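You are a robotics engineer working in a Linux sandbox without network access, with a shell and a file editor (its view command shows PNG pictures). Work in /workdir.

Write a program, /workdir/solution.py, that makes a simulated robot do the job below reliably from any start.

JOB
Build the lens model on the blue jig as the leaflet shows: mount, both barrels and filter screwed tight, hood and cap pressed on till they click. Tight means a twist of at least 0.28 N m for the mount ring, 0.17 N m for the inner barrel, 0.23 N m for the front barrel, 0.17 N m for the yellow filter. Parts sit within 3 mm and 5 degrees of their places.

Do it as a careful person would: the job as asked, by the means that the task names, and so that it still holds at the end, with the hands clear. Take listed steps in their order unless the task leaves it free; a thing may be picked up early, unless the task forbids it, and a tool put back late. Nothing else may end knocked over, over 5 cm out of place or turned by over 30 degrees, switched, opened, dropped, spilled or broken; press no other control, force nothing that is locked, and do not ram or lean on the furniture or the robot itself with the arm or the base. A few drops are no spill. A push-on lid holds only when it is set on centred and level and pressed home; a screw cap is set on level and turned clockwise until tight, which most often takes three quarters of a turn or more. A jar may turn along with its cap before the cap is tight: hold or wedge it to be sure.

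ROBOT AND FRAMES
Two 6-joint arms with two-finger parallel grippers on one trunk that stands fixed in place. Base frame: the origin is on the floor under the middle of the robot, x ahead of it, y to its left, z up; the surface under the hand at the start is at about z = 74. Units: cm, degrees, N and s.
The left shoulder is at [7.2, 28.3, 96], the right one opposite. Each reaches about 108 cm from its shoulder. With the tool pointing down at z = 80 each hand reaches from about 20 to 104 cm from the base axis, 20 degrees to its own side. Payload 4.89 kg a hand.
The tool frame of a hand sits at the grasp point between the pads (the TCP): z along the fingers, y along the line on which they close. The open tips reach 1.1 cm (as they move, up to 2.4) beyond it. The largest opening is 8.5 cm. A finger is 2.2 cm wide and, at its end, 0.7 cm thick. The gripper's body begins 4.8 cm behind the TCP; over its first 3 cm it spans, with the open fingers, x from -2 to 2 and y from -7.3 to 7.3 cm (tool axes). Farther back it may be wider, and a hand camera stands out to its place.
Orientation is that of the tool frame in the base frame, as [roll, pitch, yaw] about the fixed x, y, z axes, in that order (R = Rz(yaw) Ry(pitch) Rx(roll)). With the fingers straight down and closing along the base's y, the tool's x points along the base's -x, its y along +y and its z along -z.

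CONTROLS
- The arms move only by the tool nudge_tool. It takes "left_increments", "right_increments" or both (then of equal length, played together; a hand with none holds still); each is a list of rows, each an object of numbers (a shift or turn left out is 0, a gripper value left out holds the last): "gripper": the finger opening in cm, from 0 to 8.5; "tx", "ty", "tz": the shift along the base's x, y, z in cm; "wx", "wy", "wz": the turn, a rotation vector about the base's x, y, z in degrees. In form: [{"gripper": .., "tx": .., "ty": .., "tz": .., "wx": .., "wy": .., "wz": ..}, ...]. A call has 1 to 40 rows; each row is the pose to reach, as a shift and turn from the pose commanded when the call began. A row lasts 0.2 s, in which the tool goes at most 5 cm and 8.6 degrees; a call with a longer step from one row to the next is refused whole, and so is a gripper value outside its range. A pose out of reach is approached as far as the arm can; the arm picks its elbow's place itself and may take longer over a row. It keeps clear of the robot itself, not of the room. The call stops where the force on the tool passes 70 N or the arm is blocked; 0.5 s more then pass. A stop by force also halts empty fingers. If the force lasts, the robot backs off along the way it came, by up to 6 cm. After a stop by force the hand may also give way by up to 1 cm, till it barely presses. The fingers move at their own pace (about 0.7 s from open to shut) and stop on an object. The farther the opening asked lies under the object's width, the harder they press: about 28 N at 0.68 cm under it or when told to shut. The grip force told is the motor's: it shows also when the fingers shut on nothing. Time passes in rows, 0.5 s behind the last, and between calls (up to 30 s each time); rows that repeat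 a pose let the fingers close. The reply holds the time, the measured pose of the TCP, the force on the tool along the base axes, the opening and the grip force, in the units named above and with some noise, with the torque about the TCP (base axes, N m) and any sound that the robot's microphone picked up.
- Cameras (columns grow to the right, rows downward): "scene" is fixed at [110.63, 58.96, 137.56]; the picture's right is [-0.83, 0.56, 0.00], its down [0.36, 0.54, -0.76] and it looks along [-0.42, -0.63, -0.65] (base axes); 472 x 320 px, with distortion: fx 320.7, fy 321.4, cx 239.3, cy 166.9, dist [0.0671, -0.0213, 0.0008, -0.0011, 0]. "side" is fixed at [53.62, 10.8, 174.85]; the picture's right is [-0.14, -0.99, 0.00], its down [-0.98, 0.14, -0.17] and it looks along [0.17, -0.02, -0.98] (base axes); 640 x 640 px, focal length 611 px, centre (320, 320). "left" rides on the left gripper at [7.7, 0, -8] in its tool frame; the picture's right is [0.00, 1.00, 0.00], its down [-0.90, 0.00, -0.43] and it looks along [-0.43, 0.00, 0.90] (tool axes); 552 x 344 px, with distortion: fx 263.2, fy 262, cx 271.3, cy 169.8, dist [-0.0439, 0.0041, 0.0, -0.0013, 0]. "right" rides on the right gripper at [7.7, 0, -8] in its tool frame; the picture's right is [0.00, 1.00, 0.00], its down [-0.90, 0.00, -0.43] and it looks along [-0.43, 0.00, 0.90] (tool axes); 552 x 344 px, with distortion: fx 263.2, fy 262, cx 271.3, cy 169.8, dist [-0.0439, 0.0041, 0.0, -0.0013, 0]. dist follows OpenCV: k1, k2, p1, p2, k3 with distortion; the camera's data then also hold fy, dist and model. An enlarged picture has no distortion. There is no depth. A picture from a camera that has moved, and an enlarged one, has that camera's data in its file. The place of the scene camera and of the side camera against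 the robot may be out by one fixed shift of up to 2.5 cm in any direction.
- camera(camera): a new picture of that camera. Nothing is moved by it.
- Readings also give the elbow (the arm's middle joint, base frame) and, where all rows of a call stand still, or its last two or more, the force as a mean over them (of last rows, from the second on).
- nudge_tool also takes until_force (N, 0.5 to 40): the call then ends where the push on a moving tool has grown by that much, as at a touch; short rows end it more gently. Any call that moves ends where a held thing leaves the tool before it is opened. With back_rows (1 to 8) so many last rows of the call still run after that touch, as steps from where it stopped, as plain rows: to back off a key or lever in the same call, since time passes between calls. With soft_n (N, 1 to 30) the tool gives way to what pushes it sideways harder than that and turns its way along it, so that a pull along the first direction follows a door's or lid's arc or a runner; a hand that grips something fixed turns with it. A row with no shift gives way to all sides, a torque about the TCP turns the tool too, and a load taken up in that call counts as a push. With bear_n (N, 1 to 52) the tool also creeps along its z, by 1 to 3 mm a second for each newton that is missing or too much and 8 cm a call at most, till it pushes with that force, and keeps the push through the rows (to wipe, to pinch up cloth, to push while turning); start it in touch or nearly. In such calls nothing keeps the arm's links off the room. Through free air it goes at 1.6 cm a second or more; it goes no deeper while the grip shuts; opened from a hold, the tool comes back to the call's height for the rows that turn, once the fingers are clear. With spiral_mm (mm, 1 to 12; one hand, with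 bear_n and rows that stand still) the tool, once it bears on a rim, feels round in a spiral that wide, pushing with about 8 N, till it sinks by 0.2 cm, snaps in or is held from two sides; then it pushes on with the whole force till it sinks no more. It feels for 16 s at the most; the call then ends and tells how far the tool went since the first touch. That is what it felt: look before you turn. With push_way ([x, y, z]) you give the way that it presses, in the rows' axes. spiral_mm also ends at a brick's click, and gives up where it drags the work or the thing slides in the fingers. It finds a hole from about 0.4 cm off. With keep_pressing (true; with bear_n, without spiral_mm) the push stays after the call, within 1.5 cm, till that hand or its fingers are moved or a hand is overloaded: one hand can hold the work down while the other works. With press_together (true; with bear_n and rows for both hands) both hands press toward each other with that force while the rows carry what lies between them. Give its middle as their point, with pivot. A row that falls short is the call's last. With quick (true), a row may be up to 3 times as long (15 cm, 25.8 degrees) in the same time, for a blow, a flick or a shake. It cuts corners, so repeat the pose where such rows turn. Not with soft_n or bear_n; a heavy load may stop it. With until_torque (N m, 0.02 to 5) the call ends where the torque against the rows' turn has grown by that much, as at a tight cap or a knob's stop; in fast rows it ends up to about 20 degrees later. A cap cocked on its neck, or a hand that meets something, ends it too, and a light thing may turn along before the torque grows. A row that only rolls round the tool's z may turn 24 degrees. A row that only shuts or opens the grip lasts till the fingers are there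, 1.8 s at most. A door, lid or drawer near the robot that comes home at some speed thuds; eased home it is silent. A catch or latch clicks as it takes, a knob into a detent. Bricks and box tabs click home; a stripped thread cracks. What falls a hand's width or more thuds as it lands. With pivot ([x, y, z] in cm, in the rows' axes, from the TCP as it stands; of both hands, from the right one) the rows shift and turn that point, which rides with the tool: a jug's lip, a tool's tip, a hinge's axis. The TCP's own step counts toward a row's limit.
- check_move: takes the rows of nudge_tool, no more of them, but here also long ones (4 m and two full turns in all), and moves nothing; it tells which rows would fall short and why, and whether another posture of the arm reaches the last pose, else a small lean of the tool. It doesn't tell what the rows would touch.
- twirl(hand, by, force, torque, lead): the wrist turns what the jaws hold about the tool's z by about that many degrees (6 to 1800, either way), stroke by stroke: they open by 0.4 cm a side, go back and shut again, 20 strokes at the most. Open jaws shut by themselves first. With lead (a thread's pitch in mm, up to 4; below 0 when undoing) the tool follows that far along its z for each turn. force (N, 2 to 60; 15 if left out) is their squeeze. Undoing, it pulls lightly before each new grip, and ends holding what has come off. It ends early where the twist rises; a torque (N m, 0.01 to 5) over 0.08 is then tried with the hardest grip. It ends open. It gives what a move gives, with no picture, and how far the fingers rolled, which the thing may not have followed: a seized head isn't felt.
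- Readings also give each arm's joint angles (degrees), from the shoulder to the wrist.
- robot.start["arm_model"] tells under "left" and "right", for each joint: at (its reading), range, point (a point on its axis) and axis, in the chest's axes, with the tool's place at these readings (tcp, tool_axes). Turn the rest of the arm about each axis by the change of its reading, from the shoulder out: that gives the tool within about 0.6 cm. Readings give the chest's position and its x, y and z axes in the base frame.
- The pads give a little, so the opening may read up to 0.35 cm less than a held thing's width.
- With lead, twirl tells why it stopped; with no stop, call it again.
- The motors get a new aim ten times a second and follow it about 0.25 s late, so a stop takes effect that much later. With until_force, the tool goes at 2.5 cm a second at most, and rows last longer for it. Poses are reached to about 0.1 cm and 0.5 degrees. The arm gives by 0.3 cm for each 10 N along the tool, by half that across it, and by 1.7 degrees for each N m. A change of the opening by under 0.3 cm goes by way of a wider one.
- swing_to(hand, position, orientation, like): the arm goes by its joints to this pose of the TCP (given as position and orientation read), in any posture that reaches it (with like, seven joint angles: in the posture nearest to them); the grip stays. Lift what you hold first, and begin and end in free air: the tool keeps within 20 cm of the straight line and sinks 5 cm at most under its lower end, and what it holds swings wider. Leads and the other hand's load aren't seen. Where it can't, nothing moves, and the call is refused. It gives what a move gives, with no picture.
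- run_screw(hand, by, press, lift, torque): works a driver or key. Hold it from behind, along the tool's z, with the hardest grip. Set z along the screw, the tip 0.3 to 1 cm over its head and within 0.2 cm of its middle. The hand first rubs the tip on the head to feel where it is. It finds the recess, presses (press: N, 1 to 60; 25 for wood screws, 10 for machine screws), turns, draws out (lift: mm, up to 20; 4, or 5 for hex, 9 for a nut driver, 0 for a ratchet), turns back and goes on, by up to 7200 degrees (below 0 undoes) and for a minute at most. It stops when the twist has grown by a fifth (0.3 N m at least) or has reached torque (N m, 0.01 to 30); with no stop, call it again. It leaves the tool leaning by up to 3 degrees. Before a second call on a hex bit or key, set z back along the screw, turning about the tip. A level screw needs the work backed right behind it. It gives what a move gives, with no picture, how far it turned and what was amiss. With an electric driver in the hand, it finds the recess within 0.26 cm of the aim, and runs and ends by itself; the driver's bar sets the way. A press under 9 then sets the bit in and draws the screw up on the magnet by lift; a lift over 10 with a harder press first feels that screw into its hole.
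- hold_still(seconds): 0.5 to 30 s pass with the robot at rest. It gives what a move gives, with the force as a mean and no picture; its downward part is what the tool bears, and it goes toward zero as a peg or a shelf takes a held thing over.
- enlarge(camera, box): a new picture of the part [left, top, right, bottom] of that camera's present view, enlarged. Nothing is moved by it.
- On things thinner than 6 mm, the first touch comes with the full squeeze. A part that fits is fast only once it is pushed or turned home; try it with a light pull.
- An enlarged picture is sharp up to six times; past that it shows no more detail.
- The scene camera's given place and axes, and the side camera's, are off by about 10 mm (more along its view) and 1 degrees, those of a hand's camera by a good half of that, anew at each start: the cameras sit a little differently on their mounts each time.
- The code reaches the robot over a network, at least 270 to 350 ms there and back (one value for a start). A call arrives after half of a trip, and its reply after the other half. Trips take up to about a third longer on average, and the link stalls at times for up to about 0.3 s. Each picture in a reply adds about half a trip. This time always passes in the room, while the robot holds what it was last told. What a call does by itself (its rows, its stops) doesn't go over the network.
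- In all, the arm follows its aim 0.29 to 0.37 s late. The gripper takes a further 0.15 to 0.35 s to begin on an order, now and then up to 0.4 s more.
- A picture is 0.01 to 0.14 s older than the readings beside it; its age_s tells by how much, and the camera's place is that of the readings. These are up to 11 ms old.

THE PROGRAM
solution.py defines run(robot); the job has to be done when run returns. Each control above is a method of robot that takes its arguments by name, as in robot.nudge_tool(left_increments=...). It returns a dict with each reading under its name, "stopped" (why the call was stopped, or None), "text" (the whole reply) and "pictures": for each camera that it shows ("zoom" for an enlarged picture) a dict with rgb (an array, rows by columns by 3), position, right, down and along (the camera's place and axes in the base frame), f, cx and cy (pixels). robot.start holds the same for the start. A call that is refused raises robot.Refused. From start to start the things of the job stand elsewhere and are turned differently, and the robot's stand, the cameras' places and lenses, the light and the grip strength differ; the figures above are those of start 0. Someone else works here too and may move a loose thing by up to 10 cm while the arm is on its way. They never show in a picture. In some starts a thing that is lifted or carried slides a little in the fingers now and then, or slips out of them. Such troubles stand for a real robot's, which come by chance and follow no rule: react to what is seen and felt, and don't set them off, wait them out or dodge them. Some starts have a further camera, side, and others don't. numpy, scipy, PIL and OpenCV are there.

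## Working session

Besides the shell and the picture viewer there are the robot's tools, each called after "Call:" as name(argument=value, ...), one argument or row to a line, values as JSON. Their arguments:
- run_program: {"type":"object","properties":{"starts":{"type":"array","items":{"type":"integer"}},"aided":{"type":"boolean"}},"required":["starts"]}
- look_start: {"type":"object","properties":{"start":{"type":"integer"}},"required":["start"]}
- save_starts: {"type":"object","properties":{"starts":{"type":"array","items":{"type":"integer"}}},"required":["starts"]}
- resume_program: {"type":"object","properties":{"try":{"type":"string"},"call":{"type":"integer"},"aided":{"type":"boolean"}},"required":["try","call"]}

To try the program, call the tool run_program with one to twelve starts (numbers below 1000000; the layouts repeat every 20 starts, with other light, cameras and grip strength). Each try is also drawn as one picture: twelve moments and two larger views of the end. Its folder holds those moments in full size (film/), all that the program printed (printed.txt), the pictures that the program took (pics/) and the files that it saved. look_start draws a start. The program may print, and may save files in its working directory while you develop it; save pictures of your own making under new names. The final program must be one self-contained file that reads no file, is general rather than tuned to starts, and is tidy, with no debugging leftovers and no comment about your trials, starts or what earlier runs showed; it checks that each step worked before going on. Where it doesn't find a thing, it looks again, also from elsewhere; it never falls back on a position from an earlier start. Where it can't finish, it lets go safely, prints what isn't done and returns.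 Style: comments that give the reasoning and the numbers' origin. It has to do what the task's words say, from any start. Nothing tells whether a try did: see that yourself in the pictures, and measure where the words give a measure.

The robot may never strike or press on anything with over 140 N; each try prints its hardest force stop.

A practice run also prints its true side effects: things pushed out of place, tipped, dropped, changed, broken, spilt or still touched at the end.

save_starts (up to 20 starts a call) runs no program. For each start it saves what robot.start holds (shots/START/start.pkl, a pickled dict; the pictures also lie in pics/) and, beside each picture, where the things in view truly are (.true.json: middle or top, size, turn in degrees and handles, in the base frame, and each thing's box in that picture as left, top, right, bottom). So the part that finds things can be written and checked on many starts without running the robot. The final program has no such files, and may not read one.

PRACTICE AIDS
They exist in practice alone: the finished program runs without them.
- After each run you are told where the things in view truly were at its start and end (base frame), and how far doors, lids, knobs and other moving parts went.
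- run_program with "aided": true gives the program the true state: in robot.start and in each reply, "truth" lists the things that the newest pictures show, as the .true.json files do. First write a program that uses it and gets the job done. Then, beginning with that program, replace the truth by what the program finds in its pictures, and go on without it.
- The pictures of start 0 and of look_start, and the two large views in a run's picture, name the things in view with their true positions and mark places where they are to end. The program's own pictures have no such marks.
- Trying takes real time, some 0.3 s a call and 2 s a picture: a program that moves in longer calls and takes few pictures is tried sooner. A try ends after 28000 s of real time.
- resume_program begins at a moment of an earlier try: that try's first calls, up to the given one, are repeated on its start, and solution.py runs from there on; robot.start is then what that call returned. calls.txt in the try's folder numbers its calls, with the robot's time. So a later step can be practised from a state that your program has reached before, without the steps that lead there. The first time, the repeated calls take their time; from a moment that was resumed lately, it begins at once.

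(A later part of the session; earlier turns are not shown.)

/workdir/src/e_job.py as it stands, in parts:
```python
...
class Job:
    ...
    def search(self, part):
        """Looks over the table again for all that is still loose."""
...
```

Call:
run_program(
  starts=[3,14,7,0],
  aided=true,
)

```text
start 3: the program ran to its end; ended at 818 s after 257 calls; force stops 0; side effects: lens hood is still touched; picture: runs/011_start3/film.png
truly, at the start (base frame, cm): small lens cell middle [87.4, 4.9, 75.1], turned 53.0 degrees; scale ring middle [75.7, -2.7, 74.5], turned -13.0 degrees; ribbed focus ring middle [56.1, 32.4, 74.9], turned 100.0 degrees; aperture ring middle [62.6, 9.4, 74.5], turned -168.0 degrees; iris unit middle [74.7, 34.0, 74.8], turned -73.0 degrees; large lens cell middle [67.0, 21.2, 74.8], turned 119.0 degrees; mount ring middle [75.2, 22.6, 74.9], turned -55.0 degrees; inner barrel middle [82.8, 44.2, 76.2], turned 56.0 degrees; front barrel middle [79.5, -15.8, 75.7], turned 140.0 degrees; yellow filter middle [66.5, 0.7, 74.6], turned 134.0 degrees; lens hood middle [105.7, 33.1, 75.4], turned 60.0 degrees; hood cap middle [88.0, 19.7, 74.7], turned -165.0 degrees
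truly, at the end (base frame, cm): small lens cell middle [78.0, 10.0, 77.6], turned 57.0 degrees; scale ring middle [78.0, 10.0, 77.4], turned -14.0 degrees; ribbed focus ring middle [78.0, 10.0, 78.8], turned 98.0 degrees; aperture ring middle [78.0, 10.0, 80.2], turned -168.0 degrees; iris unit middle [78.1, 10.0, 81.5], turned -75.0 degrees; large lens cell middle [78.1, 10.0, 82.7], turned 111.0 degrees; mount ring middle [78.0, 10.0, 76.4], turned -140.0 degrees; inner barrel middle [78.0, 10.0, 79.1], turned 61.0 degrees; front barrel middle [78.0, 10.0, 82.5], turned 40.0 degrees; yellow filter middle [78.0, 10.0, 84.5], turned 130.0 degrees; lens hood middle [105.8, 33.2, 80.8], turned 60.0 degrees; hood cap middle [88.0, 19.7, 74.7], turned -165.0 degrees; leaflet middle [106.8, 5.4, 87.3], turned -100.0 degrees
solution.py", line 956, in _add2
    DEV['tag'] = part.name; note('=====', part.name); return _add(j, part)
                                                             ~~~~^^^^^^^^^
  File "solution.py", line 860, in add
    self.set_down()
    ~~~~~~~~~~~~~^^
  File "solution.py", line 916, in g
    r = f(*a, **k)
  File "solution.py", line 767, in set_down
    outline = cv2.convexHull(np.float32(known)[:, :2])
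cv2.error: OpenCV(4.12.0) /io/opencv/modules/imgproc/src/convhull.cpp:143: error: (-215:Assertion failed) total >= 0 && (depth == CV_32F || depth == CV_32S) in function 'convexHull'

start 14: the program ran to its end; ended at 866 s after 294 calls; force stops 0; side effects: none; picture: runs/011_start14/film.png
truly, at the start (base frame, cm): small lens cell middle [56.4, -12.9, 75.1], turned 140.0 degrees; scale ring middle [62.2, -21.7, 74.5], turned 112.0 degrees; ribbed focus ring middle [70.9, 32.4, 74.9], turned -14.0 degrees; aperture ring middle [82.4, -5.7, 74.5], turned -106.0 degrees; iris unit middle [63.3, 12.2, 74.8], turned -24.0 degrees; large lens cell middle [63.8, 20.6, 74.8], turned -166.0 degrees; mount ring middle [60.9, 1.2, 74.9], turned -137.0 degrees; inner barrel middle [81.1, 39.3, 76.2], turned 126.0 degrees; front barrel middle [76.9, -15.0, 75.7], turned 99.0 degrees; yellow filter middle [84.1, 9.0, 74.6], turned 135.0 degrees; lens hood middle [62.9, 31.5, 75.4], turned -7.0 degrees; hood cap middle [78.2, 18.5, 74.7], turned -9.0 degrees
truly, at the end (base frame, cm): small lens cell middle [73.0, 5.0, 77.6], turned 144.0 degrees; scale ring middle [73.0, 5.0, 77.4], turned 114.0 degrees; ribbed focus ring middle [73.0, 5.0, 78.8], turned -11.0 degrees; aperture ring middle [73.0, 4.9, 80.2], turned -104.0 degrees; iris unit middle [73.0, 5.0, 81.5], turned -24.0 degrees; large lens cell middle [73.0, 4.9, 82.7], turned -173.0 degrees; mount ring middle [73.0, 5.0, 76.4], turned 138.0 degrees; inner barrel middle [73.0, 5.0, 79.2], turned 129.0 degrees; front barrel middle [73.0, 5.0, 82.5], turned -11.0 degrees; yellow filter middle [73.0, 5.0, 84.5], turned 138.0 degrees; lens hood middle [73.0, 5.0, 86.0], turned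 -7.0 degrees; hood cap middle [73.0, 5.0, 87.7], turned -9.0 degrees

start 7: the program ran to its end; ended at 133 s after 52 calls; force stops 0; side effects: lens mount is still touched; picture: runs/011_start7/film.png
truly, at the start (base frame, cm): small lens cell middle [82.2, 20.5, 75.1], turned 180.0 degrees; scale ring middle [70.5, 10.0, 74.5], turned 147.0 degrees; ribbed focus ring middle [91.5, 18.1, 74.9], turned -123.0 degrees; aperture ring middle [83.9, -7.0, 74.5], turned -157.0 degrees; iris unit middle [93.6, 26.9, 74.8], turned 96.0 degrees; large lens cell middle [69.8, 20.5, 74.8], turned 42.0 degrees; mount ring middle [106.9, 34.0, 74.9], turned 151.0 degrees; inner barrel middle [86.8, 35.8, 76.2], turned -144.0 degrees; front barrel middle [74.3, -19.2, 75.7], turned 8.0 degrees; yellow filter middle [83.9, -18.1, 74.6], turned -9.0 degrees; lens hood middle [72.0, 30.7, 75.4], turned -170.0 degrees; hood cap middle [95.1, 0.5, 74.7], turned 176.0 degrees
truly, at the end (base frame, cm): small lens cell middle [82.2, 20.5, 75.1], turned 180.0 degrees; scale ring middle [70.5, 10.0, 74.5], turned 147.0 degrees; ribbed focus ring middle [91.5, 18.1, 74.9], turned -123.0 degrees; aperture ring middle [83.9, -7.0, 74.5], turned -157.0 degrees; iris unit middle [93.6, 26.9, 74.8], turned 96.0 degrees; large lens cell middle [69.8, 20.5, 74.8], turned 42.0 degrees; mount ring middle [107.0, 34.1, 80.4], turned 151.0 degrees; inner barrel middle [86.8, 35.8, 76.2], turned -144.0 degrees; front barrel middle [74.3, -19.2, 75.7], turned 8.0 degrees; yellow filter middle [83.9, -18.1, 74.6], turned -9.0 degrees; lens hood middle [72.0, 30.7, 75.4], turned -170.0 degrees; hood cap middle [95.1, 0.5, 74.7], turned 176.0 degrees; leaflet middle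 [112.8, 2.0, 87.3], turned -86.0 degrees
solution.py", line 956, in _add2
    DEV['tag'] = part.name; note('=====', part.name); return _add(j, part)
                                                             ~~~~^^^^^^^^^
  File "solution.py", line 860, in add
    self.set_down()
    ~~~~~~~~~~~~~^^
  File "solution.py", line 916, in g
    r = f(*a, **k)
  File "solution.py", line 767, in set_down
    outline = cv2.convexHull(np.float32(known)[:, :2])
cv2.error: OpenCV(4.12.0) /io/opencv/modules/imgproc/src/convhull.cpp:143: error: (-215:Assertion failed) total >= 0 && (depth == CV_32F || depth == CV_32S) in function 'convexHull'

start 0: the program ran to its end; ended at 909 s after 293 calls; force stops 0; side effects: none; picture: runs/011_start0/film.png
truly, at the start (base frame, cm): small lens cell middle [87.2, -22.6, 75.1], turned -130.0 degrees; scale ring middle [90.6, 9.2, 74.5], turned 117.0 degrees; ribbed focus ring middle [74.8, 19.0, 74.9], turned -31.0 degrees; aperture ring middle [79.4, -17.3, 74.5], turned 56.0 degrees; iris unit middle [72.8, -4.1, 74.8], turned 110.0 degrees; large lens cell middle [66.3, -7.3, 74.8], turned 44.0 degrees; mount ring middle [84.7, 37.7, 74.9], turned 101.0 degrees; inner barrel middle [92.6, 19.8, 76.2], turned -64.0 degrees; front barrel middle [90.6, -7.0, 75.7], turned 125.0 degrees; yellow filter middle [57.0, -8.0, 74.6], turned -86.0 degrees; lens hood middle [74.3, 39.7, 75.4], turned 100.0 degrees; hood cap middle [66.7, 5.1, 74.7], turned -96.0 degrees
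truly, at the end (base frame, cm): small lens cell middle [78.0, 5.0, 77.6], turned -127.0 degrees; scale ring middle [78.0, 4.9, 77.4], turned 121.0 degrees; ribbed focus ring middle [78.0, 4.9, 78.8], turned -38.0 degrees; aperture ring middle [78.0, 5.0, 80.2], turned 57.0 degrees; iris unit middle [78.0, 5.0, 81.5], turned 105.0 degrees; large lens cell middle [78.0, 5.0, 82.7], turned 33.0 degrees; mount ring middle [78.0, 5.0, 76.4], turned -46.0 degrees; inner barrel middle [78.0, 5.0, 79.2], turned -59.0 degrees; front barrel middle [78.0, 5.0, 82.5], turned 11.0 degrees; yellow filter middle [78.0, 5.0, 84.5], turned -85.0 degrees; lens hood middle [78.0, 5.0, 86.0], turned 100.0 degrees; hood cap middle [78.0, 5.0, 87.7], turned -96.0 degrees
```

```bash
cd /workdir; ls runs/011_start0; cat runs/011_start0/printed.txt; cut -c1-260 runs/011_start0/log.txt | grep -v picture | head -90
```

```text
calls.txt
film
film.png
log.txt
pics
printed.txt
solution.py
views.pkl
[  24.0    15] jig (array([77.7,  5. , 74. ]), np.float32(0.47160482))
[  24.0    16] leaflet (array([99.6,  4.7, 74. ]), np.float64(6.5), np.float32(0.52535135))
[  52.7    34] camera left [ 0.4   0.59  0.29  0.08 -0.22  0.1 ] (array([78.03,  5.04, 74.  ]), np.float64(0.762962962962963))
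[  60.9    38]    play left {'until_force': 3.0} grip None pose [ 77.88   4.92  78.14   0.02   0.22 112.2 ] off [-0.15 -0.12  3.01] F [-0.5, 0.3, 0.5] w 4.02 0.4 stopped in row 23 (left hand): the force on the tool changed by as much as was asked; the commande
[  62.5    40]    play left {'bear_n': 4} grip None pose [ 77.98   4.96  78.14  -0.04   0.09 112.2 ] off [0.1  0.04 0.  ] F [-0.7, 1.0, 4.3] w 4.02 0.3  
[  64.3    40] table 74.00844446220304
[  64.3    41] camera left [ 0.4   0.59  0.28  0.09 -0.22  0.1 ] (array([78.03,  5.04, 74.01]), np.float64(0.7648148148148148))
[  93.0    58] camera right [-0.32 -0.76 -0.26  0.02 -0.14  0.02] (array([78.05,  5.01, 74.01]), np.float64(0.7444444444444445))
[  93.0    59] leaflet (array([99.  ,  4.1 , 74.01]), np.float64(5.0), np.float32(0.6619878))
[  93.0    90] parts {'mount ring': array([84.54, 37.64]), 'small lens cell': array([ 87.06, -22.66]), 'inner barrel': array([92.46, 19.82]), 'scale ring': array([90.48,  9.2 ]), 'focus ring': array([74.64, 18.92]), 'aperture ring': array([ 79.32, -17.26]), 'i
[  93.0    90] ===== mount ring
[  93.0    90] grasp mount ring left [84.54 37.64 76.61 -0.   -0.   -4.37] True room [6.5]
[ 122.4    99]    match mount ring 0.77 [84.68 37.78 74.01] moved [0.14 0.14]
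[ 122.4    99]    fit mount ring (0, 1) [84.78 37.81 74.01] change [0.1  0.03 0.  ] [0. 0.] support 0.46 ('true', [84.7, 37.7, 74.9], [74.0, 75.9], 0)
[ 127.3   101]    play left {'until_force': 6.0} grip None pose [84.68 37.8  76.55  0.   -0.   -4.2 ] off [-0.1  -0.01 -0.06] F [-0.6, 0.3, -0.2] w 6.8 0.1  
[ 129.7   102]    settled [ 0.02 -0.01 -0.02 -0.    0.   -0.33]
[ 132.3   104]    play left {} grip 0 pose [84.8  37.79 76.59 -0.1   0.01 -4.7 ] off [ 0.01 -0.01 -0.01] F [0.3, -0.5, 0.2] w 5.39 28.1  
[ 138.7   109]    fit mount ring (0, 2, 4) [78.29  5.02 77.22] change [ 0.07  0.   -0.18] [-0.    0.08] support 0.38 ('true', [78.1, 5.0, 78.4], [77.5, 79.4], 0)
[ 141.8   110]    settled [-0.04  0.    0.03 -0.01 -0.1   0.02]
[ 144.1   112]    play left {'until_force': 4.0} grip None pose [78.04  4.98 78.03 -0.01 -0.1  -4.2 ] off [-0.02 -0.06  0.34] F [1.4, -0.7, -3.4] w 5.34 26.2 stopped in row 7 (left hand): the force on the tool changed by as much as was asked; the commanded pos
[ 146.2   114]    play left {'bear_n': 6} grip None pose [78.    4.97 78.03 -0.01 -0.2  -4.2 ] off [-0.04 -0.01  0.  ] F [1.2, -0.9, 4.9] w 5.34 26.5  
[ 150.4   117]    fit mount ring (0, 1) [78.04  5.01 75.41] change [ 0.   -0.02  0.  ] [0. 0.] support 0.51 ('true', [78.0, 5.0, 76.4], [75.4, 77.3], 0)
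[ 155.4   118]    settled [-0.   -0.02  0.05  0.21  0.18 -0.  ]
[ 155.4   130]    twirl {'hand': 'left', 'by': 1440, 'force': 25, 'torque': 0.44000000000000006, 'lead': 0.75} {'left_position': [77.99, 4.97, 78.13], 'left_orientation': [179.9, -0.1, 74.2], 'left_force': [0.6, 0.4, -0.1], 'left_mean force': [0.23, 0.02, 0.25
[ 175.4   131] ===== small lens cell
[ 175.4   131] grasp small lens cell right [ 87.06 -22.66  77.48   0.    -0.     4.16] True room [4.28]
[ 183.8   135]    match small lens cell 0.70 [ 87.18 -22.62  74.01] moved [0.12 0.04]
[ 183.8   135]    fit small lens cell (0, 1) [ 87.18 -22.61  74.01] change [0.   0.01 0.  ] [0. 0.] support 0.71 ('true', [87.2, -22.6, 75.1], [74.0, 76.1], 0)
[ 188.3   136]    play right {'until_force': 6.0} grip None pose [ 87.08 -22.5   77.5    0.11  -0.19   4.3 ] off [-0.1   0.11  0.02] F [-0.5, -0.1, -0.4] w 4.64 0.0  
[ 194.2   139]    settled [ 0.03 -0.09 -0.05 -0.03  0.4   0.04]
[ 195.9   140]    play right {} grip 0 pose [ 87.21 -22.68  77.46  -0.02   0.3    4.2 ] off [ 0.01 -0.02  0.  ] F [0.9, 0.6, -0.2] w 3.15 27.8  
[ 202.1   144]    fit small lens cell (0, 2, 4) [77.96  4.99 78.95] change [-0.12  0.    0.11] [-0.    1.23] support 0.32 ('true', [78.0, 5.0, 79.9], [78.8, 81.0], 1)
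[ 206.3   146]    settled [ 0.05 -0.04 -0.   -0.21  0.18  0.  ]
[ 209.2   147]    play right {'until_force': 4.0} grip None pose [77.98  5.   80.01  0.21 -0.09  4.2 ] off [-0.06 -0.04  0.35] F [0.3, -0.8, 0.4] w 3.15 28.1 stopped in row 9 (right hand): the force on the tool changed by as much as was asked; the commanded po
[ 211.2   149]    play right {'bear_n': 6} grip None pose [77.99  5.   80.01  0.1   0.01  4.2 ] off [0.01 0.   0.  ] F [-2.0, -0.7, 4.4] w 3.15 28.5  
[ 215.4   151]    fit small lens cell (0, 1) [78.03  5.03 76.51] change [-0.   -0.01  0.  ] [0. 0.] support 0.72 ('true', [78.0, 5.0, 77.6], [76.5, 78.6], 0)
[ 215.4   151] ===== inner barrel
[ 215.4   151] grasp inner barrel left [92.46 19.82 78.84  0.   -0.    5.24] True room [4.99]
[ 224.6   156]    match inner barrel 0.72 [92.58 19.94 74.01] moved [0.12 0.12]
[ 224.6   156]    fit inner barrel (0, 1) [92.6  19.9  74.01] change [ 0.02 -0.04  0.  ] [0. 0.] support 0.73 ('true', [92.6, 19.8, 76.2], [74.0, 78.4], 0)
[ 228.7   157]    play left {'until_force': 6.0} grip None pose [92.62 19.85 78.89  0.    0.    5.1 ] off [ 0.02 -0.05  0.05] F [0.0, -0.5, 0.5] w 5.42 0.0  
[ 234.7   160]    settled [-0.   -0.08 -0.    0.    0.   -0.24]
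[ 237.3   161]    play left {} grip 0 pose [92.6  19.82 78.84  0.    0.    5.  ] off [-0.   -0.04 -0.  ] F [0.2, 0.1, -0.7] w 4.0 28.0  
[ 242.7   165]    fit inner barrel (0, 2, 4) [78.8   5.06 79.71] change [ 0.73 -0.   -0.52] [ 0.   -4.35] support 0.40 ('true', [78.1, 5.0, 82.4], [80.2, 84.6], 0)
[ 244.6   166]    settled [ 0.04 -0.04 -0.02  0.01 -0.1   0.07]
[ 247.9   169]    play left {'until_force': 4.0} grip None pose [77.97  4.99 82.07 -0.19 -0.12  5.5 ] off [-0.06 -0.05  0.38] F [0.4, -3.9, 0.4] w 4.0 27.7 stopped in row 12 (left hand): the force on the tool changed by as much as was asked; the commanded pose
[ 249.9   170]    play left {'bear_n': 6} grip None pose [77.96  5.   82.07 -0.18 -0.22  5.5 ] off [-0.01  0.01  0.  ] F [-0.1, -5.3, 5.8] w 4.0 27.9  
[ 254.9   174]    fit inner barrel (0, 1) [78.03  5.04 77.16] change [-0.  0.  0.] [0. 0.] support 0.69 ('true', [78.0, 5.0, 79.4], [77.2, 81.6], 0)
[ 259.8   177]    settled [ 0.04  0.03  0.03  0.18  0.22 -0.  ]
[ 259.8   232]    twirl {'hand': 'left', 'by': 1440, 'force': 25, 'torque': 0.275, 'lead': 0.75} {'left_position': [77.94, 4.96, 81.98], 'left_orientation': [-179.6, -0.2, 16.0], 'left_force': [0.2, 0.7, 0.4], 'left_mean force': [0.02, -0.27, -0.07], 'left_tor
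[ 332.9   233]    settled [-0.   -0.01 -0.01  0.04  0.22 -0.  ]
[ 332.9   246]    twirl {'hand': 'left', 'by': 1440, 'force': 25, 'torque': 0.275, 'lead': 0.75} {'left_position': [78.05, 5.01, 81.9], 'left_orientation': [-180.0, 0.2, -178.8], 'left_force': [-0.1, -0.4, -0.2], 'left_mean force': [-0.04, 0.17, -0.02], 'left_
[ 359.2   248] ===== scale ring
[ 359.2   248] grasp scale ring left [90.48  9.2  76.25 -0.   -0.   -1.72] True room [2.75]
[ 362.5   250]    match scale ring 0.90 [90.64  9.28 74.01] moved [0.16 0.08]
[ 362.5   250]    fit scale ring (0, 1) [90.63  9.25 74.01] change [-0.01 -0.03  0.  ] [0. 0.] support 0.99 ('true', [90.6, 9.2, 74.5], [74.0, 75.0], 0)
[ 367.5   251]    play left {'until_force': 6.0} grip None pose [90.65  9.24 76.26  0.   -0.   -1.8 ] off [ 0.02 -0.01  0.01] F [0.6, 0.0, 0.0] w 6.6 0.1  
[ 367.5   251]    settled [ 0.02 -0.01  0.01  0.   -0.   -0.08]
[ 369.9   252]    play left {} grip 0 pose [90.66  9.26 76.28 -0.    0.   -1.7 ] off [0.02 0.02 0.02] F [0.1, 0.6, 0.4] w 5.15 28.0  
[ 375.9   257]    fit scale ring (0, 2, 4) [78.41  4.99 82.45] change [ 0.38  0.   -0.41] [-0.   -3.64] support 0.49 ('true', [78.0, 5.0, 83.4], [82.9, 83.9], 0)
[ 381.4   260]    settled [-0.06  0.02  0.03 -0.    0.    0.04]
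[ 384.2   262]    play left {'until_force': 4.0} grip None pose [78.02  5.04 82.57 -0.21 -0.19 -1.7 ] off [-0.05  0.    3.69] F [3.5, -2.5, -1.3] w 5.15 28.6 stopped in row 10 (left hand): the force on the tool changed by as much as was asked; the commanded po
[ 386.1   264]    play left {'bear_n': 6} grip None pose [78.02  5.05 82.08 -0.41 -0.19 -1.8 ] off [ 0.    0.01 -0.49] F [2.3, -3.5, 1.4] w 5.15 28.1  
[ 408.1   288]    play left {'bear_n': 10, 'spiral_mm': 4} grip None pose [78.03  4.89 78.98  0.44  0.57 -3.6 ] off [ 0.01 -0.16 -3.1 ] F [-5.0, 7.1, 9.3] w 5.09 26.9  
[ 412.3   292]    fit scale ring (0, 1) [78.02  5.03 76.91] change [-0.01 -0.01  0.  ] [0. 0.] support 0.42 ('true', [78.0, 4.9, 77.4], [76.9, 77.9], 0)
[ 412.3   292] ===== focus ring
[ 412.3   292] grasp focus ring left [74.64 18.92 76.39 -0.   -0.   -7.92] True room [2.87]
[ 412.3   292]    route left [78.04  4.77 81.78  0.2   0.74 -3.6 ] -> [74.64 18.92 82.01  0.    0.   -7.92] 3 room 0.12
[ 417.2   294]    match focus ring 0.79 [74.89 19.09 74.01] moved [0.25 0.17]
[ 417.2   294]    fit focus ring (0, 1) [74.83 19.06 74.01] change [-0.06 -0.03  0.  ] [0. 0.] support 0.62 ('true', [74.8, 19.0, 74.9], [74.0, 75.8], 0)
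[ 422.1   296]    play left {'until_force': 6.0} grip None pose [74.82 19.09 76.34 -0.21 -0.07 -8.  ] off [-0.01  0.03 -0.05] F [-1.5, -0.1, -0.3] w 6.91 0.0  
[ 422.1   296]    settled [-0.01  0.03 -0.05 -0.21 -0.07 -0.08]
[ 424.7   297]    play left {} grip 0 pose [74.82 19.08 76.36 -0.11 -0.09 -8.  ] off [-0.    0.   -0.01] F [-0.2, 0.3, -0.4] w 5.46 28.0  
[ 430.7   302]    fit focus ring (0, 2, 4) [78.51  4.85 82.6 ] change [ 0.4   0.   -0.44] [ 0.   -2.72] support 0.47 ('true', [78.1, 4.9, 83.9], [83.0, 84.8], 0)
[ 437.3   305]    settled [ 0.04 -0.02 -0.04 -0.    0.   -0.01]
[ 440.8   308]    play left {'until_force': 4.0} grip None pose [78.08  4.98 81.94 -0.    0.   -8.  ] off [ 0.05 -0.06  1.98] F [-0.7, -0.3, -0.6] w 5.46 27.5 stopped in row 14 (left hand): the force on the tool changed by as much as was asked; the commanded p
[ 442.8   309]    play left {'bear_n': 6} grip None pose [78.09  4.97 81.4   0.03  0.2  -8.  ] off [ 0.01 -0.01 -0.54] F [-5.4, 0.0, 2.2] w 5.46 28.0  
[ 461.2   332]    play left {'bear_n': 10, 'spiral_mm': 4} grip None pose [78.3   4.93 79.79  0.16  0.49 -6.5 ] off [ 0.21 -0.04 -1.61] F [-1.7, 0.6, -0.1] w 5.42 26.2 stopped in row 5 (left hand): it sank and bears again, or is held from two sides; the comman
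[ 465.2   336]    fit focus ring (0, 1) [78.09  5.02 77.91] change [ 0.05 -0.02  0.  ] [0. 0.] support 0.50 ('true', [78.0, 4.9, 78.8], [77.9, 79.7], 0)
[ 465.2   336] ===== aperture ring
[ 465.2   336] grasp aperture ring right [ 79.32 -17.26  76.23  -0.    -0.    -2.33] True room [7.83]
[ 474.8   340]    match aperture ring 0.83 [ 79.51 -17.31  74.01] moved [ 0.19 -0.05]
[ 474.8   340]    fit aperture ring (0, 1) [ 79.48 -17.3   74.01] change [-0.03  0.01  0.  ] [0. 0.] support 0.83 ('true', [79.4, -17.3, 74.5], [74.0, 75.0], 0)
[ 479.5   342]    play right {'until_force': 6.0} grip None pose [ 79.55 -17.4   76.3    0.1   -0.    -2.3 ] off [ 0.07 -0.1   0.07] F [0.5, -0.7, -0.8] w 6.72 0.1  
[ 480.7   342]    settled [-0.03 -0.04 -0.02  0.1  -0.    0.03]
[ 483.2   343]    play right {} grip 0 pose [ 79.44 -17.35  76.23  -0.11  -0.2   -2.3 ] off [-0.02 -0.03  0.01] F [0.4, 0.0, 0.4] w 5.24 27.6  
[ 489.8   349]    fit aperture ring (0, 2, 4) [77.99  5.14 82.88] change [ 0.03  0.   -0.01] [-0.   -0.22] support 0.64 ('true', [77.9, 5.1, 83.4], [82.9, 83.9], 0)
[ 494.1   352]    settled [-0.05 -0.02 -0.    0.21  0.19  0.  ]
[ 497.9   356]    play right {'until_force': 4.0} grip None pose [78.08  5.01 81.97 -0.11 -0.2  -2.3 ] off [ 0.07 -0.03  0.34] F [1.0, 0.7, 0.2] w 5.24 27.7 stopped in row 13 (right hand): the force on the tool changed by as much as was asked; the commanded po
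[ 499.8   359]    play right {'bear_n': 6} grip None pose [78.07  5.03 81.97 -0.01 -0.2  -2.3 ] off [-0.01  0.02  0.  ] F [-1.0, -1.4, 5.4] w 5.24 27.9  
```

```bash
cd /workdir; python3 - <<'E'
import re
for s in (0,14,3):
    print('-----',s)
    for l in open(f'runs/011_start{s}/log.txt'):
        if '=====' in l: print(l[:8],l[20:].strip())
        elif 'twirl' in l:
            print(l[:8],'   twirl',re.search(r"'(left|right)_position': (\[.*?\])",l).group(2),re.search(r"_orientation': (\[.*?\])",l).group(1),l[l.rindex("} [")+2:].strip()[:230])
        elif 'play' in l and ("'until_force': 4" in l or 'bear_n' in l):
            m=re.search(r"(\{.*?\}).*pose (\[.*?\]) off (\[.*?\]) F (\[.*?\]) w (\S+) (\S+) (.*)",l)
            print(l[:8],'   ',m.group(1)[1:-1],m.group(2).split()[3 if m.group(2)[1]==' ' else 2],m.group(3),m.group(4),m.group(5),'STOP' if 'stopped' in l else '','SNAP' if 'snap' in l else '')
        elif '!!' in l: print(l.strip()[:200])
E
```

```text
----- 0
[  62.5      'bear_n': 4 78.14 [0.1  0.04 0.  ] [-0.7, 1.0, 4.3] 4.02  
[  93.0  mount ring
[ 144.1      'until_force': 4.0 78.03 [-0.02 -0.06  0.34] [1.4, -0.7, -3.4] 5.34 STOP 
[ 146.2      'bear_n': 6 78.03 [-0.04 -0.01  0.  ] [1.2, -0.9, 4.9] 5.34  
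[ 155.4     twirl [77.99, 4.97, 78.13] [179.9, -0.1, 74.2] ['fingers rolled: 111.0', 'strokes: 3', 'stopped: the twist at the wrist rose to the torque asked for']
[ 175.4  small lens cell
[ 209.2      'until_force': 4.0 80.01 [-0.06 -0.04  0.35] [0.3, -0.8, 0.4] 3.15 STOP 
[ 211.2      'bear_n': 6 80.01 [0.01 0.   0.  ] [-2.0, -0.7, 4.4] 3.15  
[ 215.4  inner barrel
[ 247.9      'until_force': 4.0 82.07 [-0.06 -0.05  0.38] [0.4, -3.9, 0.4] 4.0 STOP 
[ 249.9      'bear_n': 6 82.07 [-0.01  0.01  0.  ] [-0.1, -5.3, 5.8] 4.0  
[ 259.8     twirl [77.94, 4.96, 81.98] [-179.6, -0.2, 16.0] ['fingers rolled: 1070.0', 'strokes: 7']
[ 332.9     twirl [78.05, 5.01, 81.9] [-180.0, 0.2, -178.8] ['fingers rolled: 11.0', 'strokes: 2', 'stopped: the twist at the wrist rose to the torque asked for']
[ 359.2  scale ring
[ 384.2      'until_force': 4.0 82.57 [-0.05  0.    3.69] [3.5, -2.5, -1.3] 5.15 STOP 
[ 386.1      'bear_n': 6 82.08 [ 0.    0.01 -0.49] [2.3, -3.5, 1.4] 5.15  
[ 408.1      'bear_n': 10, 'spiral_mm': 4 78.98 [ 0.01 -0.16 -3.1 ] [-5.0, 7.1, 9.3] 5.09  
[ 412.3  focus ring
[ 440.8      'until_force': 4.0 81.94 [ 0.05 -0.06  1.98] [-0.7, -0.3, -0.6] 5.46 STOP 
[ 442.8      'bear_n': 6 81.4 [ 0.01 -0.01 -0.54] [-5.4, 0.0, 2.2] 5.46  
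[ 461.2      'bear_n': 10, 'spiral_mm': 4 79.79 [ 0.21 -0.04 -1.61] [-1.7, 0.6, -0.1] 5.42 STOP 
[ 465.2  aperture ring
[ 497.9      'until_force': 4.0 81.97 [ 0.07 -0.03  0.34] [1.0, 0.7, 0.2] 5.24 STOP 
[ 499.8      'bear_n': 6 81.97 [-0.01  0.02  0.  ] [-1.0, -1.4, 5.4] 5.24  
[ 503.8  iris unit
[ 531.5      'until_force': 4.0 83.85 [-0.03 -0.03  0.36] [0.2, 0.6, 0.5] 3.3 STOP 
[ 533.5      'bear_n': 6 83.84 [ 0.    0.   -0.01] [-0.7, -1.0, 5.9] 3.3  
[ 537.4  large lens cell
[ 561.9      'until_force': 4.0 84.87 [-0.    0.05  0.35] [0.0, -0.4, 0.4] 3.73 STOP 
[ 563.9      'bear_n': 6 84.86 [ 0.01  0.02 -0.01] [-1.1, -0.5, 5.8] 3.73  
[ 567.9  front barrel
[ 596.0      'until_force': 4.0 84.83 [ 0.03 -0.04  0.28] [-0.4, 0.0, 0.1] 4.93 STOP 
[ 597.9      'bear_n': 6 84.83 [0.02 0.   0.  ] [-0.7, -1.3, 4.6] 4.93  
[ 610.6     twirl [77.95, 4.92, 84.86] [179.8, -0.2, 55.6] ['fingers rolled: 1050.0', 'strokes: 7']
[ 682.6     twirl [77.98, 4.98, 84.68] [179.9, -0.3, 145.1] ['fingers rolled: 128.0', 'strokes: 3', 'stopped: the twist at the wrist rose to the torque asked for']
[ 712.9  yellow filter
[ 738.0      'until_force': 4.0 86.64 [-0.06 -0.05  0.24] [-0.2, -0.2, -0.6] 4.96 STOP 
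[ 739.9      'bear_n': 6 86.64 [-0.02  0.01  0.  ] [1.0, -1.5, 5.3] 4.96  
[ 748.2     twirl [78.18, 4.72, 87.39] [179.8, 1.0, -155.1] ['fingers rolled: 703.0', 'strokes: 6', 'stopped: the grip shut on nothing']
[ 818.1     twirl [78.08, 5.0, 86.63] [180.0, -0.1, -163.1] ['fingers rolled: 1.0', 'strokes: 2', 'stopped: the twist at the wrist rose to the torque asked for']
[ 834.2  lens hood
[ 863.6      'until_force': 4.0 87.85 [ 0.01 -0.03  0.21] [0.5, -1.0, 3.2] 5.6  
[ 865.6      'bear_n': 15 87.75 [-0.03 -0.03  0.01] [-2.7, -1.4, 14.6] 5.6  SNAP
[ 869.8  hood cap
[ 898.2      'until_force': 4.0 89.7 [-0.02 -0.05  0.3 ] [0.2, -0.9, 0.7] 5.64 STOP 
[ 900.2      'bear_n': 15 89.58 [ 0.    0.   -0.12] [-4.7, -1.1, 14.6] 5.64  SNAP
----- 14
[  64.1      'bear_n': 4 78.13 [-0.02  0.03  0.  ] [0.0, 0.4, 4.1] 4.01  
[  94.5  mount ring
[ 136.2      'until_force': 4.0 78.11 [ 0.05 -0.06  0.37] [0.6, -0.5, -0.4] 5.35 STOP 
[ 138.2      'bear_n': 6 78.11 [0.01 0.   0.  ] [0.3, -3.3, 6.7] 5.35  
[ 147.7     twirl [72.97, 4.97, 78.09] [-179.8, 0.2, -135.7] ['fingers rolled: 81.0', 'strokes: 3', 'stopped: the twist at the wrist rose to the torque asked for']
[ 166.2  small lens cell
[ 189.6      'until_force': 4.0 79.91 [ 0.03 -0.04  0.3 ] [0.0, -0.6, 1.2] 3.07 STOP 
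[ 191.7      'bear_n': 6 79.91 [0.01 0.01 0.  ] [-0.4, -3.5, 4.9] 3.07  
[ 196.0  inner barrel
[ 229.5      'until_force': 4.0 82.01 [ 0.03 -0.05  0.31] [0.3, 0.9, 0.6] 3.92 STOP 
[ 231.5      'bear_n': 6 82.01 [0. 0. 0.] [-1.7, 0.7, 4.4] 3.92  
[ 238.3     twirl [73.03, 5.01, 81.89] [-180.0, 0.1, 7.3] ['fingers rolled: 1070.0', 'strokes: 7']
[ 312.3     twirl [72.92, 4.99, 81.92] [-180.0, 0.0, -174.3] ['fingers rolled: 0.0', 'strokes: 2', 'stopped: the twist at the wrist rose to the torque asked for']
[ 337.9  scale ring
[ 368.5      'until_force': 4.0 82.33 [ 0.06 -0.02  3.52] [0.4, -0.7, -0.6] 5.2 STOP 
[ 370.5      'bear_n': 6 81.7 [-0.01  0.03 -0.63] [-2.7, -4.6, 2.5] 5.2  
[ 380.4      'bear_n': 10, 'spiral_mm': 4 79.1 [-0.11 -0.09 -2.6 ] [-0.2, 0.0, 0.5] 5.2 STOP 
[ 384.2  focus ring
[ 420.6      'until_force': 4.0 80.66 [ 0.05 -0.06  0.65] [-0.2, 0.3, -0.1] 5.51 STOP 
[ 422.7      'bear_n': 6 80.33 [-0.02  0.02 -0.33] [-1.7, -0.6, 6.8] 5.51  
[ 426.9  aperture ring
[ 456.7      'until_force': 4.0 81.93 [ 0.02 -0.12  0.36] [-0.7, 0.6, 2.7] 5.26  
[ 458.7      'bear_n': 6 81.92 [ 0.01 -0.06  0.17] [-1.4, 1.1, 7.2] 5.26  
[ 462.9  iris unit
[ 490.2      'until_force': 4.0 83.75 [-0.01 -0.02  0.34] [2.4, -2.7, 0.4] 3.4 STOP 
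[ 492.1      'bear_n': 6 83.75 [ 0.   -0.01  0.  ] [2.8, -1.7, 5.7] 3.4  
[ 496.2  large lens cell
[ 522.9      'until_force': 4.0 84.84 [-0.04 -0.13  0.32] [-0.1, 0.6, 1.2] 3.77 STOP 
[ 524.8      'bear_n': 6 84.83 [ 0.01 -0.01 -0.01] [-0.9, 1.3, 5.8] 3.77  
[ 529.1  front barrel
[ 561.7      'until_force': 4.0 84.86 [ 0.02 -0.08  0.29] [0.0, 0.3, 0.4] 4.97 STOP 
[ 563.8      'bear_n': 6 84.86 [0. 0. 0.] [-0.2, 0.8, 4.6] 4.97  
[ 573.0     twirl [72.97, 4.97, 84.81] [-179.3, -0.5, 12.4] ['fingers rolled: 1060.0', 'strokes: 7']
[ 647.6     twirl [73.02, 4.95, 84.81] [180.0, 0.0, 111.2] ['fingers rolled: 109.0', 'strokes: 3', 'stopped: the twist at the wrist rose to the torque asked for']
[ 678.0  yellow filter
[ 707.6      'until_force': 4.0 86.59 [-0.   -0.03  0.23] [-0.2, 0.2, 0.5] 5.0 STOP 
[ 709.5      'bear_n': 6 86.59 [0.02 0.   0.  ] [-3.9, -0.6, 5.3] 5.0  
[ 721.9     twirl [72.99, 4.97, 86.77] [179.4, 0.0, 149.8] ['fingers rolled: 707.0', 'strokes: 7', 'stopped: the twist at the wrist rose to the torque asked for']
[ 789.2  lens hood
[ 819.5      'until_force': 4.0 87.87 [0.   0.01 0.22] [-0.7, -0.4, 0.2] 5.65 STOP 
[ 821.5      'bear_n': 15 87.75 [ 0.   -0.03 -0.12] [-4.4, -2.4, 15.6] 5.65  SNAP
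[ 825.9  hood cap
[ 855.4      'until_force': 4.0 89.72 [ 0.04 -0.02  0.29] [-0.8, 0.2, -0.1] 5.66 STOP 
[ 857.4      'bear_n': 15 89.59 [-0.02  0.02 -0.13] [-7.3, 1.5, 15.2] 5.66  SNAP
----- 3
[  63.9      'bear_n': 4 78.12 [ 0.03 -0.04 -0.01] [-0.5, -0.5, 5.3] 4.05  
[  94.8  mount ring
[ 145.8      'until_force': 4.0 78.23 [ 0.02 -0.04  0.55] [0.3, 0.1, -1.5] 5.34 STOP 
[ 148.0      'bear_n': 6 78.06 [ 0.02 -0.03 -0.17] [-0.5, -2.8, 4.3] 5.34  
[ 157.4     twirl [77.99, 9.94, 78.13] [-179.6, -0.2, 68.7] ['fingers rolled: 85.0', 'strokes: 3', 'stopped: the twist at the wrist rose to the torque asked for']
[ 175.8  small lens cell
[ 196.4      'until_force': 4.0 80.03 [-0.03 -0.06  0.31] [-0.1, 0.4, 1.4] 3.17 STOP 
[ 198.5      'bear_n': 6 80.02 [ 0.    0.   -0.01] [-1.7, 1.0, 5.9] 3.17  
[ 202.7  inner barrel
[ 233.4      'until_force': 4.0 82.01 [-0.07 -0.05  0.3 ] [-0.5, -0.4, 0.5] 3.93 STOP 
[ 235.4      'bear_n': 6 82.01 [0.01 0.01 0.  ] [-3.4, -2.5, 6.4] 3.93  
[ 248.5     twirl [77.99, 10.0, 82.08] [179.6, 0.5, 15.1] ['fingers rolled: 1000.0', 'strokes: 7']
[ 324.4     twirl [78.0, 9.99, 81.88] [-179.7, -0.1, 98.1] ['fingers rolled: 84.0', 'strokes: 3', 'stopped: the twist at the wrist rose to the torque asked for']
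[ 352.9  scale ring
[ 379.9      'until_force': 4.0 83.37 [ 0.05 -0.04  4.6 ] [-1.1, 0.0, 0.4] 5.19 STOP 
[ 381.9      'bear_n': 6 83.29 [-0.07  0.   -0.08] [-2.3, 1.0, 5.9] 5.19  
[ 389.5      'bear_n': 10, 'spiral_mm': 4 79.09 [-0.1   0.04 -4.2 ] [0.9, 0.0, 0.4] 5.19 STOP 
[ 393.4  focus ring
[ 422.5      'until_force': 4.0 83.44 [-0.03 -0.03  3.54] [-0.2, 0.3, -0.4] 5.47 STOP 
[ 424.5      'bear_n': 6 82.21 [ 0.    0.01 -1.23] [0.4, -0.2, -1.4] 5.47  
[ 443.4      'bear_n': 10, 'spiral_mm': 4 80.14 [-0.04  0.08 -2.07] [-0.8, -7.0, 7.6] 5.47  
[ 448.1  aperture ring
[ 478.0      'until_force': 4.0 81.9 [-0.03  0.02  0.32] [-0.4, -0.9, 0.7] 5.26 STOP 
[ 480.0      'bear_n': 6 81.89 [ 0.01 -0.01 -0.01] [-1.5, -0.3, 5.6] 5.26  
[ 484.3  iris unit
[ 510.2      'until_force': 4.0 83.77 [-0.02 -0.02  0.34] [-0.7, 0.2, 0.8] 3.31 STOP 
[ 512.3      'bear_n': 6 83.76 [ 0.01 -0.01 -0.01] [-1.2, 0.2, 5.8] 3.31  
[ 516.5  large lens cell
[ 538.8      'until_force': 4.0 84.9 [ 0.04 -0.01  0.37] [-0.6, 0.5, -0.3] 3.76 STOP 
[ 540.8      'bear_n': 6 84.89 [ 0.    0.   -0.01] [-1.2, 0.8, 6.3] 3.76  
[ 544.9  front barrel
[ 576.2      'until_force': 4.0 84.81 [-0.03 -0.07  0.28] [0.1, -1.4, 0.8] 4.96 STOP 
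[ 578.3      'bear_n': 6 84.81 [0.   0.01 0.  ] [0.2, -2.9, 6.0] 4.96  
[ 588.9     twirl [77.99, 9.99, 84.89] [179.2, 0.3, 59.1] ['fingers rolled: 1020.0', 'strokes: 7']
[ 662.7     twirl [78.02, 9.96, 84.61] [-179.9, -0.1, 136.4] ['fingers rolled: 131.0', 'strokes: 3', 'stopped: the twist at the wrist rose to the torque asked for']
[ 692.5  yellow filter
[ 716.0      'until_force': 4.0 86.64 [-0.05 -0.07  0.22] [-1.4, -1.3, -1.4] 4.95 STOP 
[ 718.1      'bear_n': 6 86.64 [-0.02  0.    0.  ] [-1.8, -3.9, 5.6] 4.95  
[ 730.7     twirl [78.0, 9.97, 86.74] [179.6, 0.5, -164.8] ['fingers rolled: 721.0', 'strokes: 6', 'stopped: the twist at the wrist rose to the torque asked for']
[ 798.3  lens hood
    DEV[ t.name; note('=====', part.name); return _add(j, part)
```

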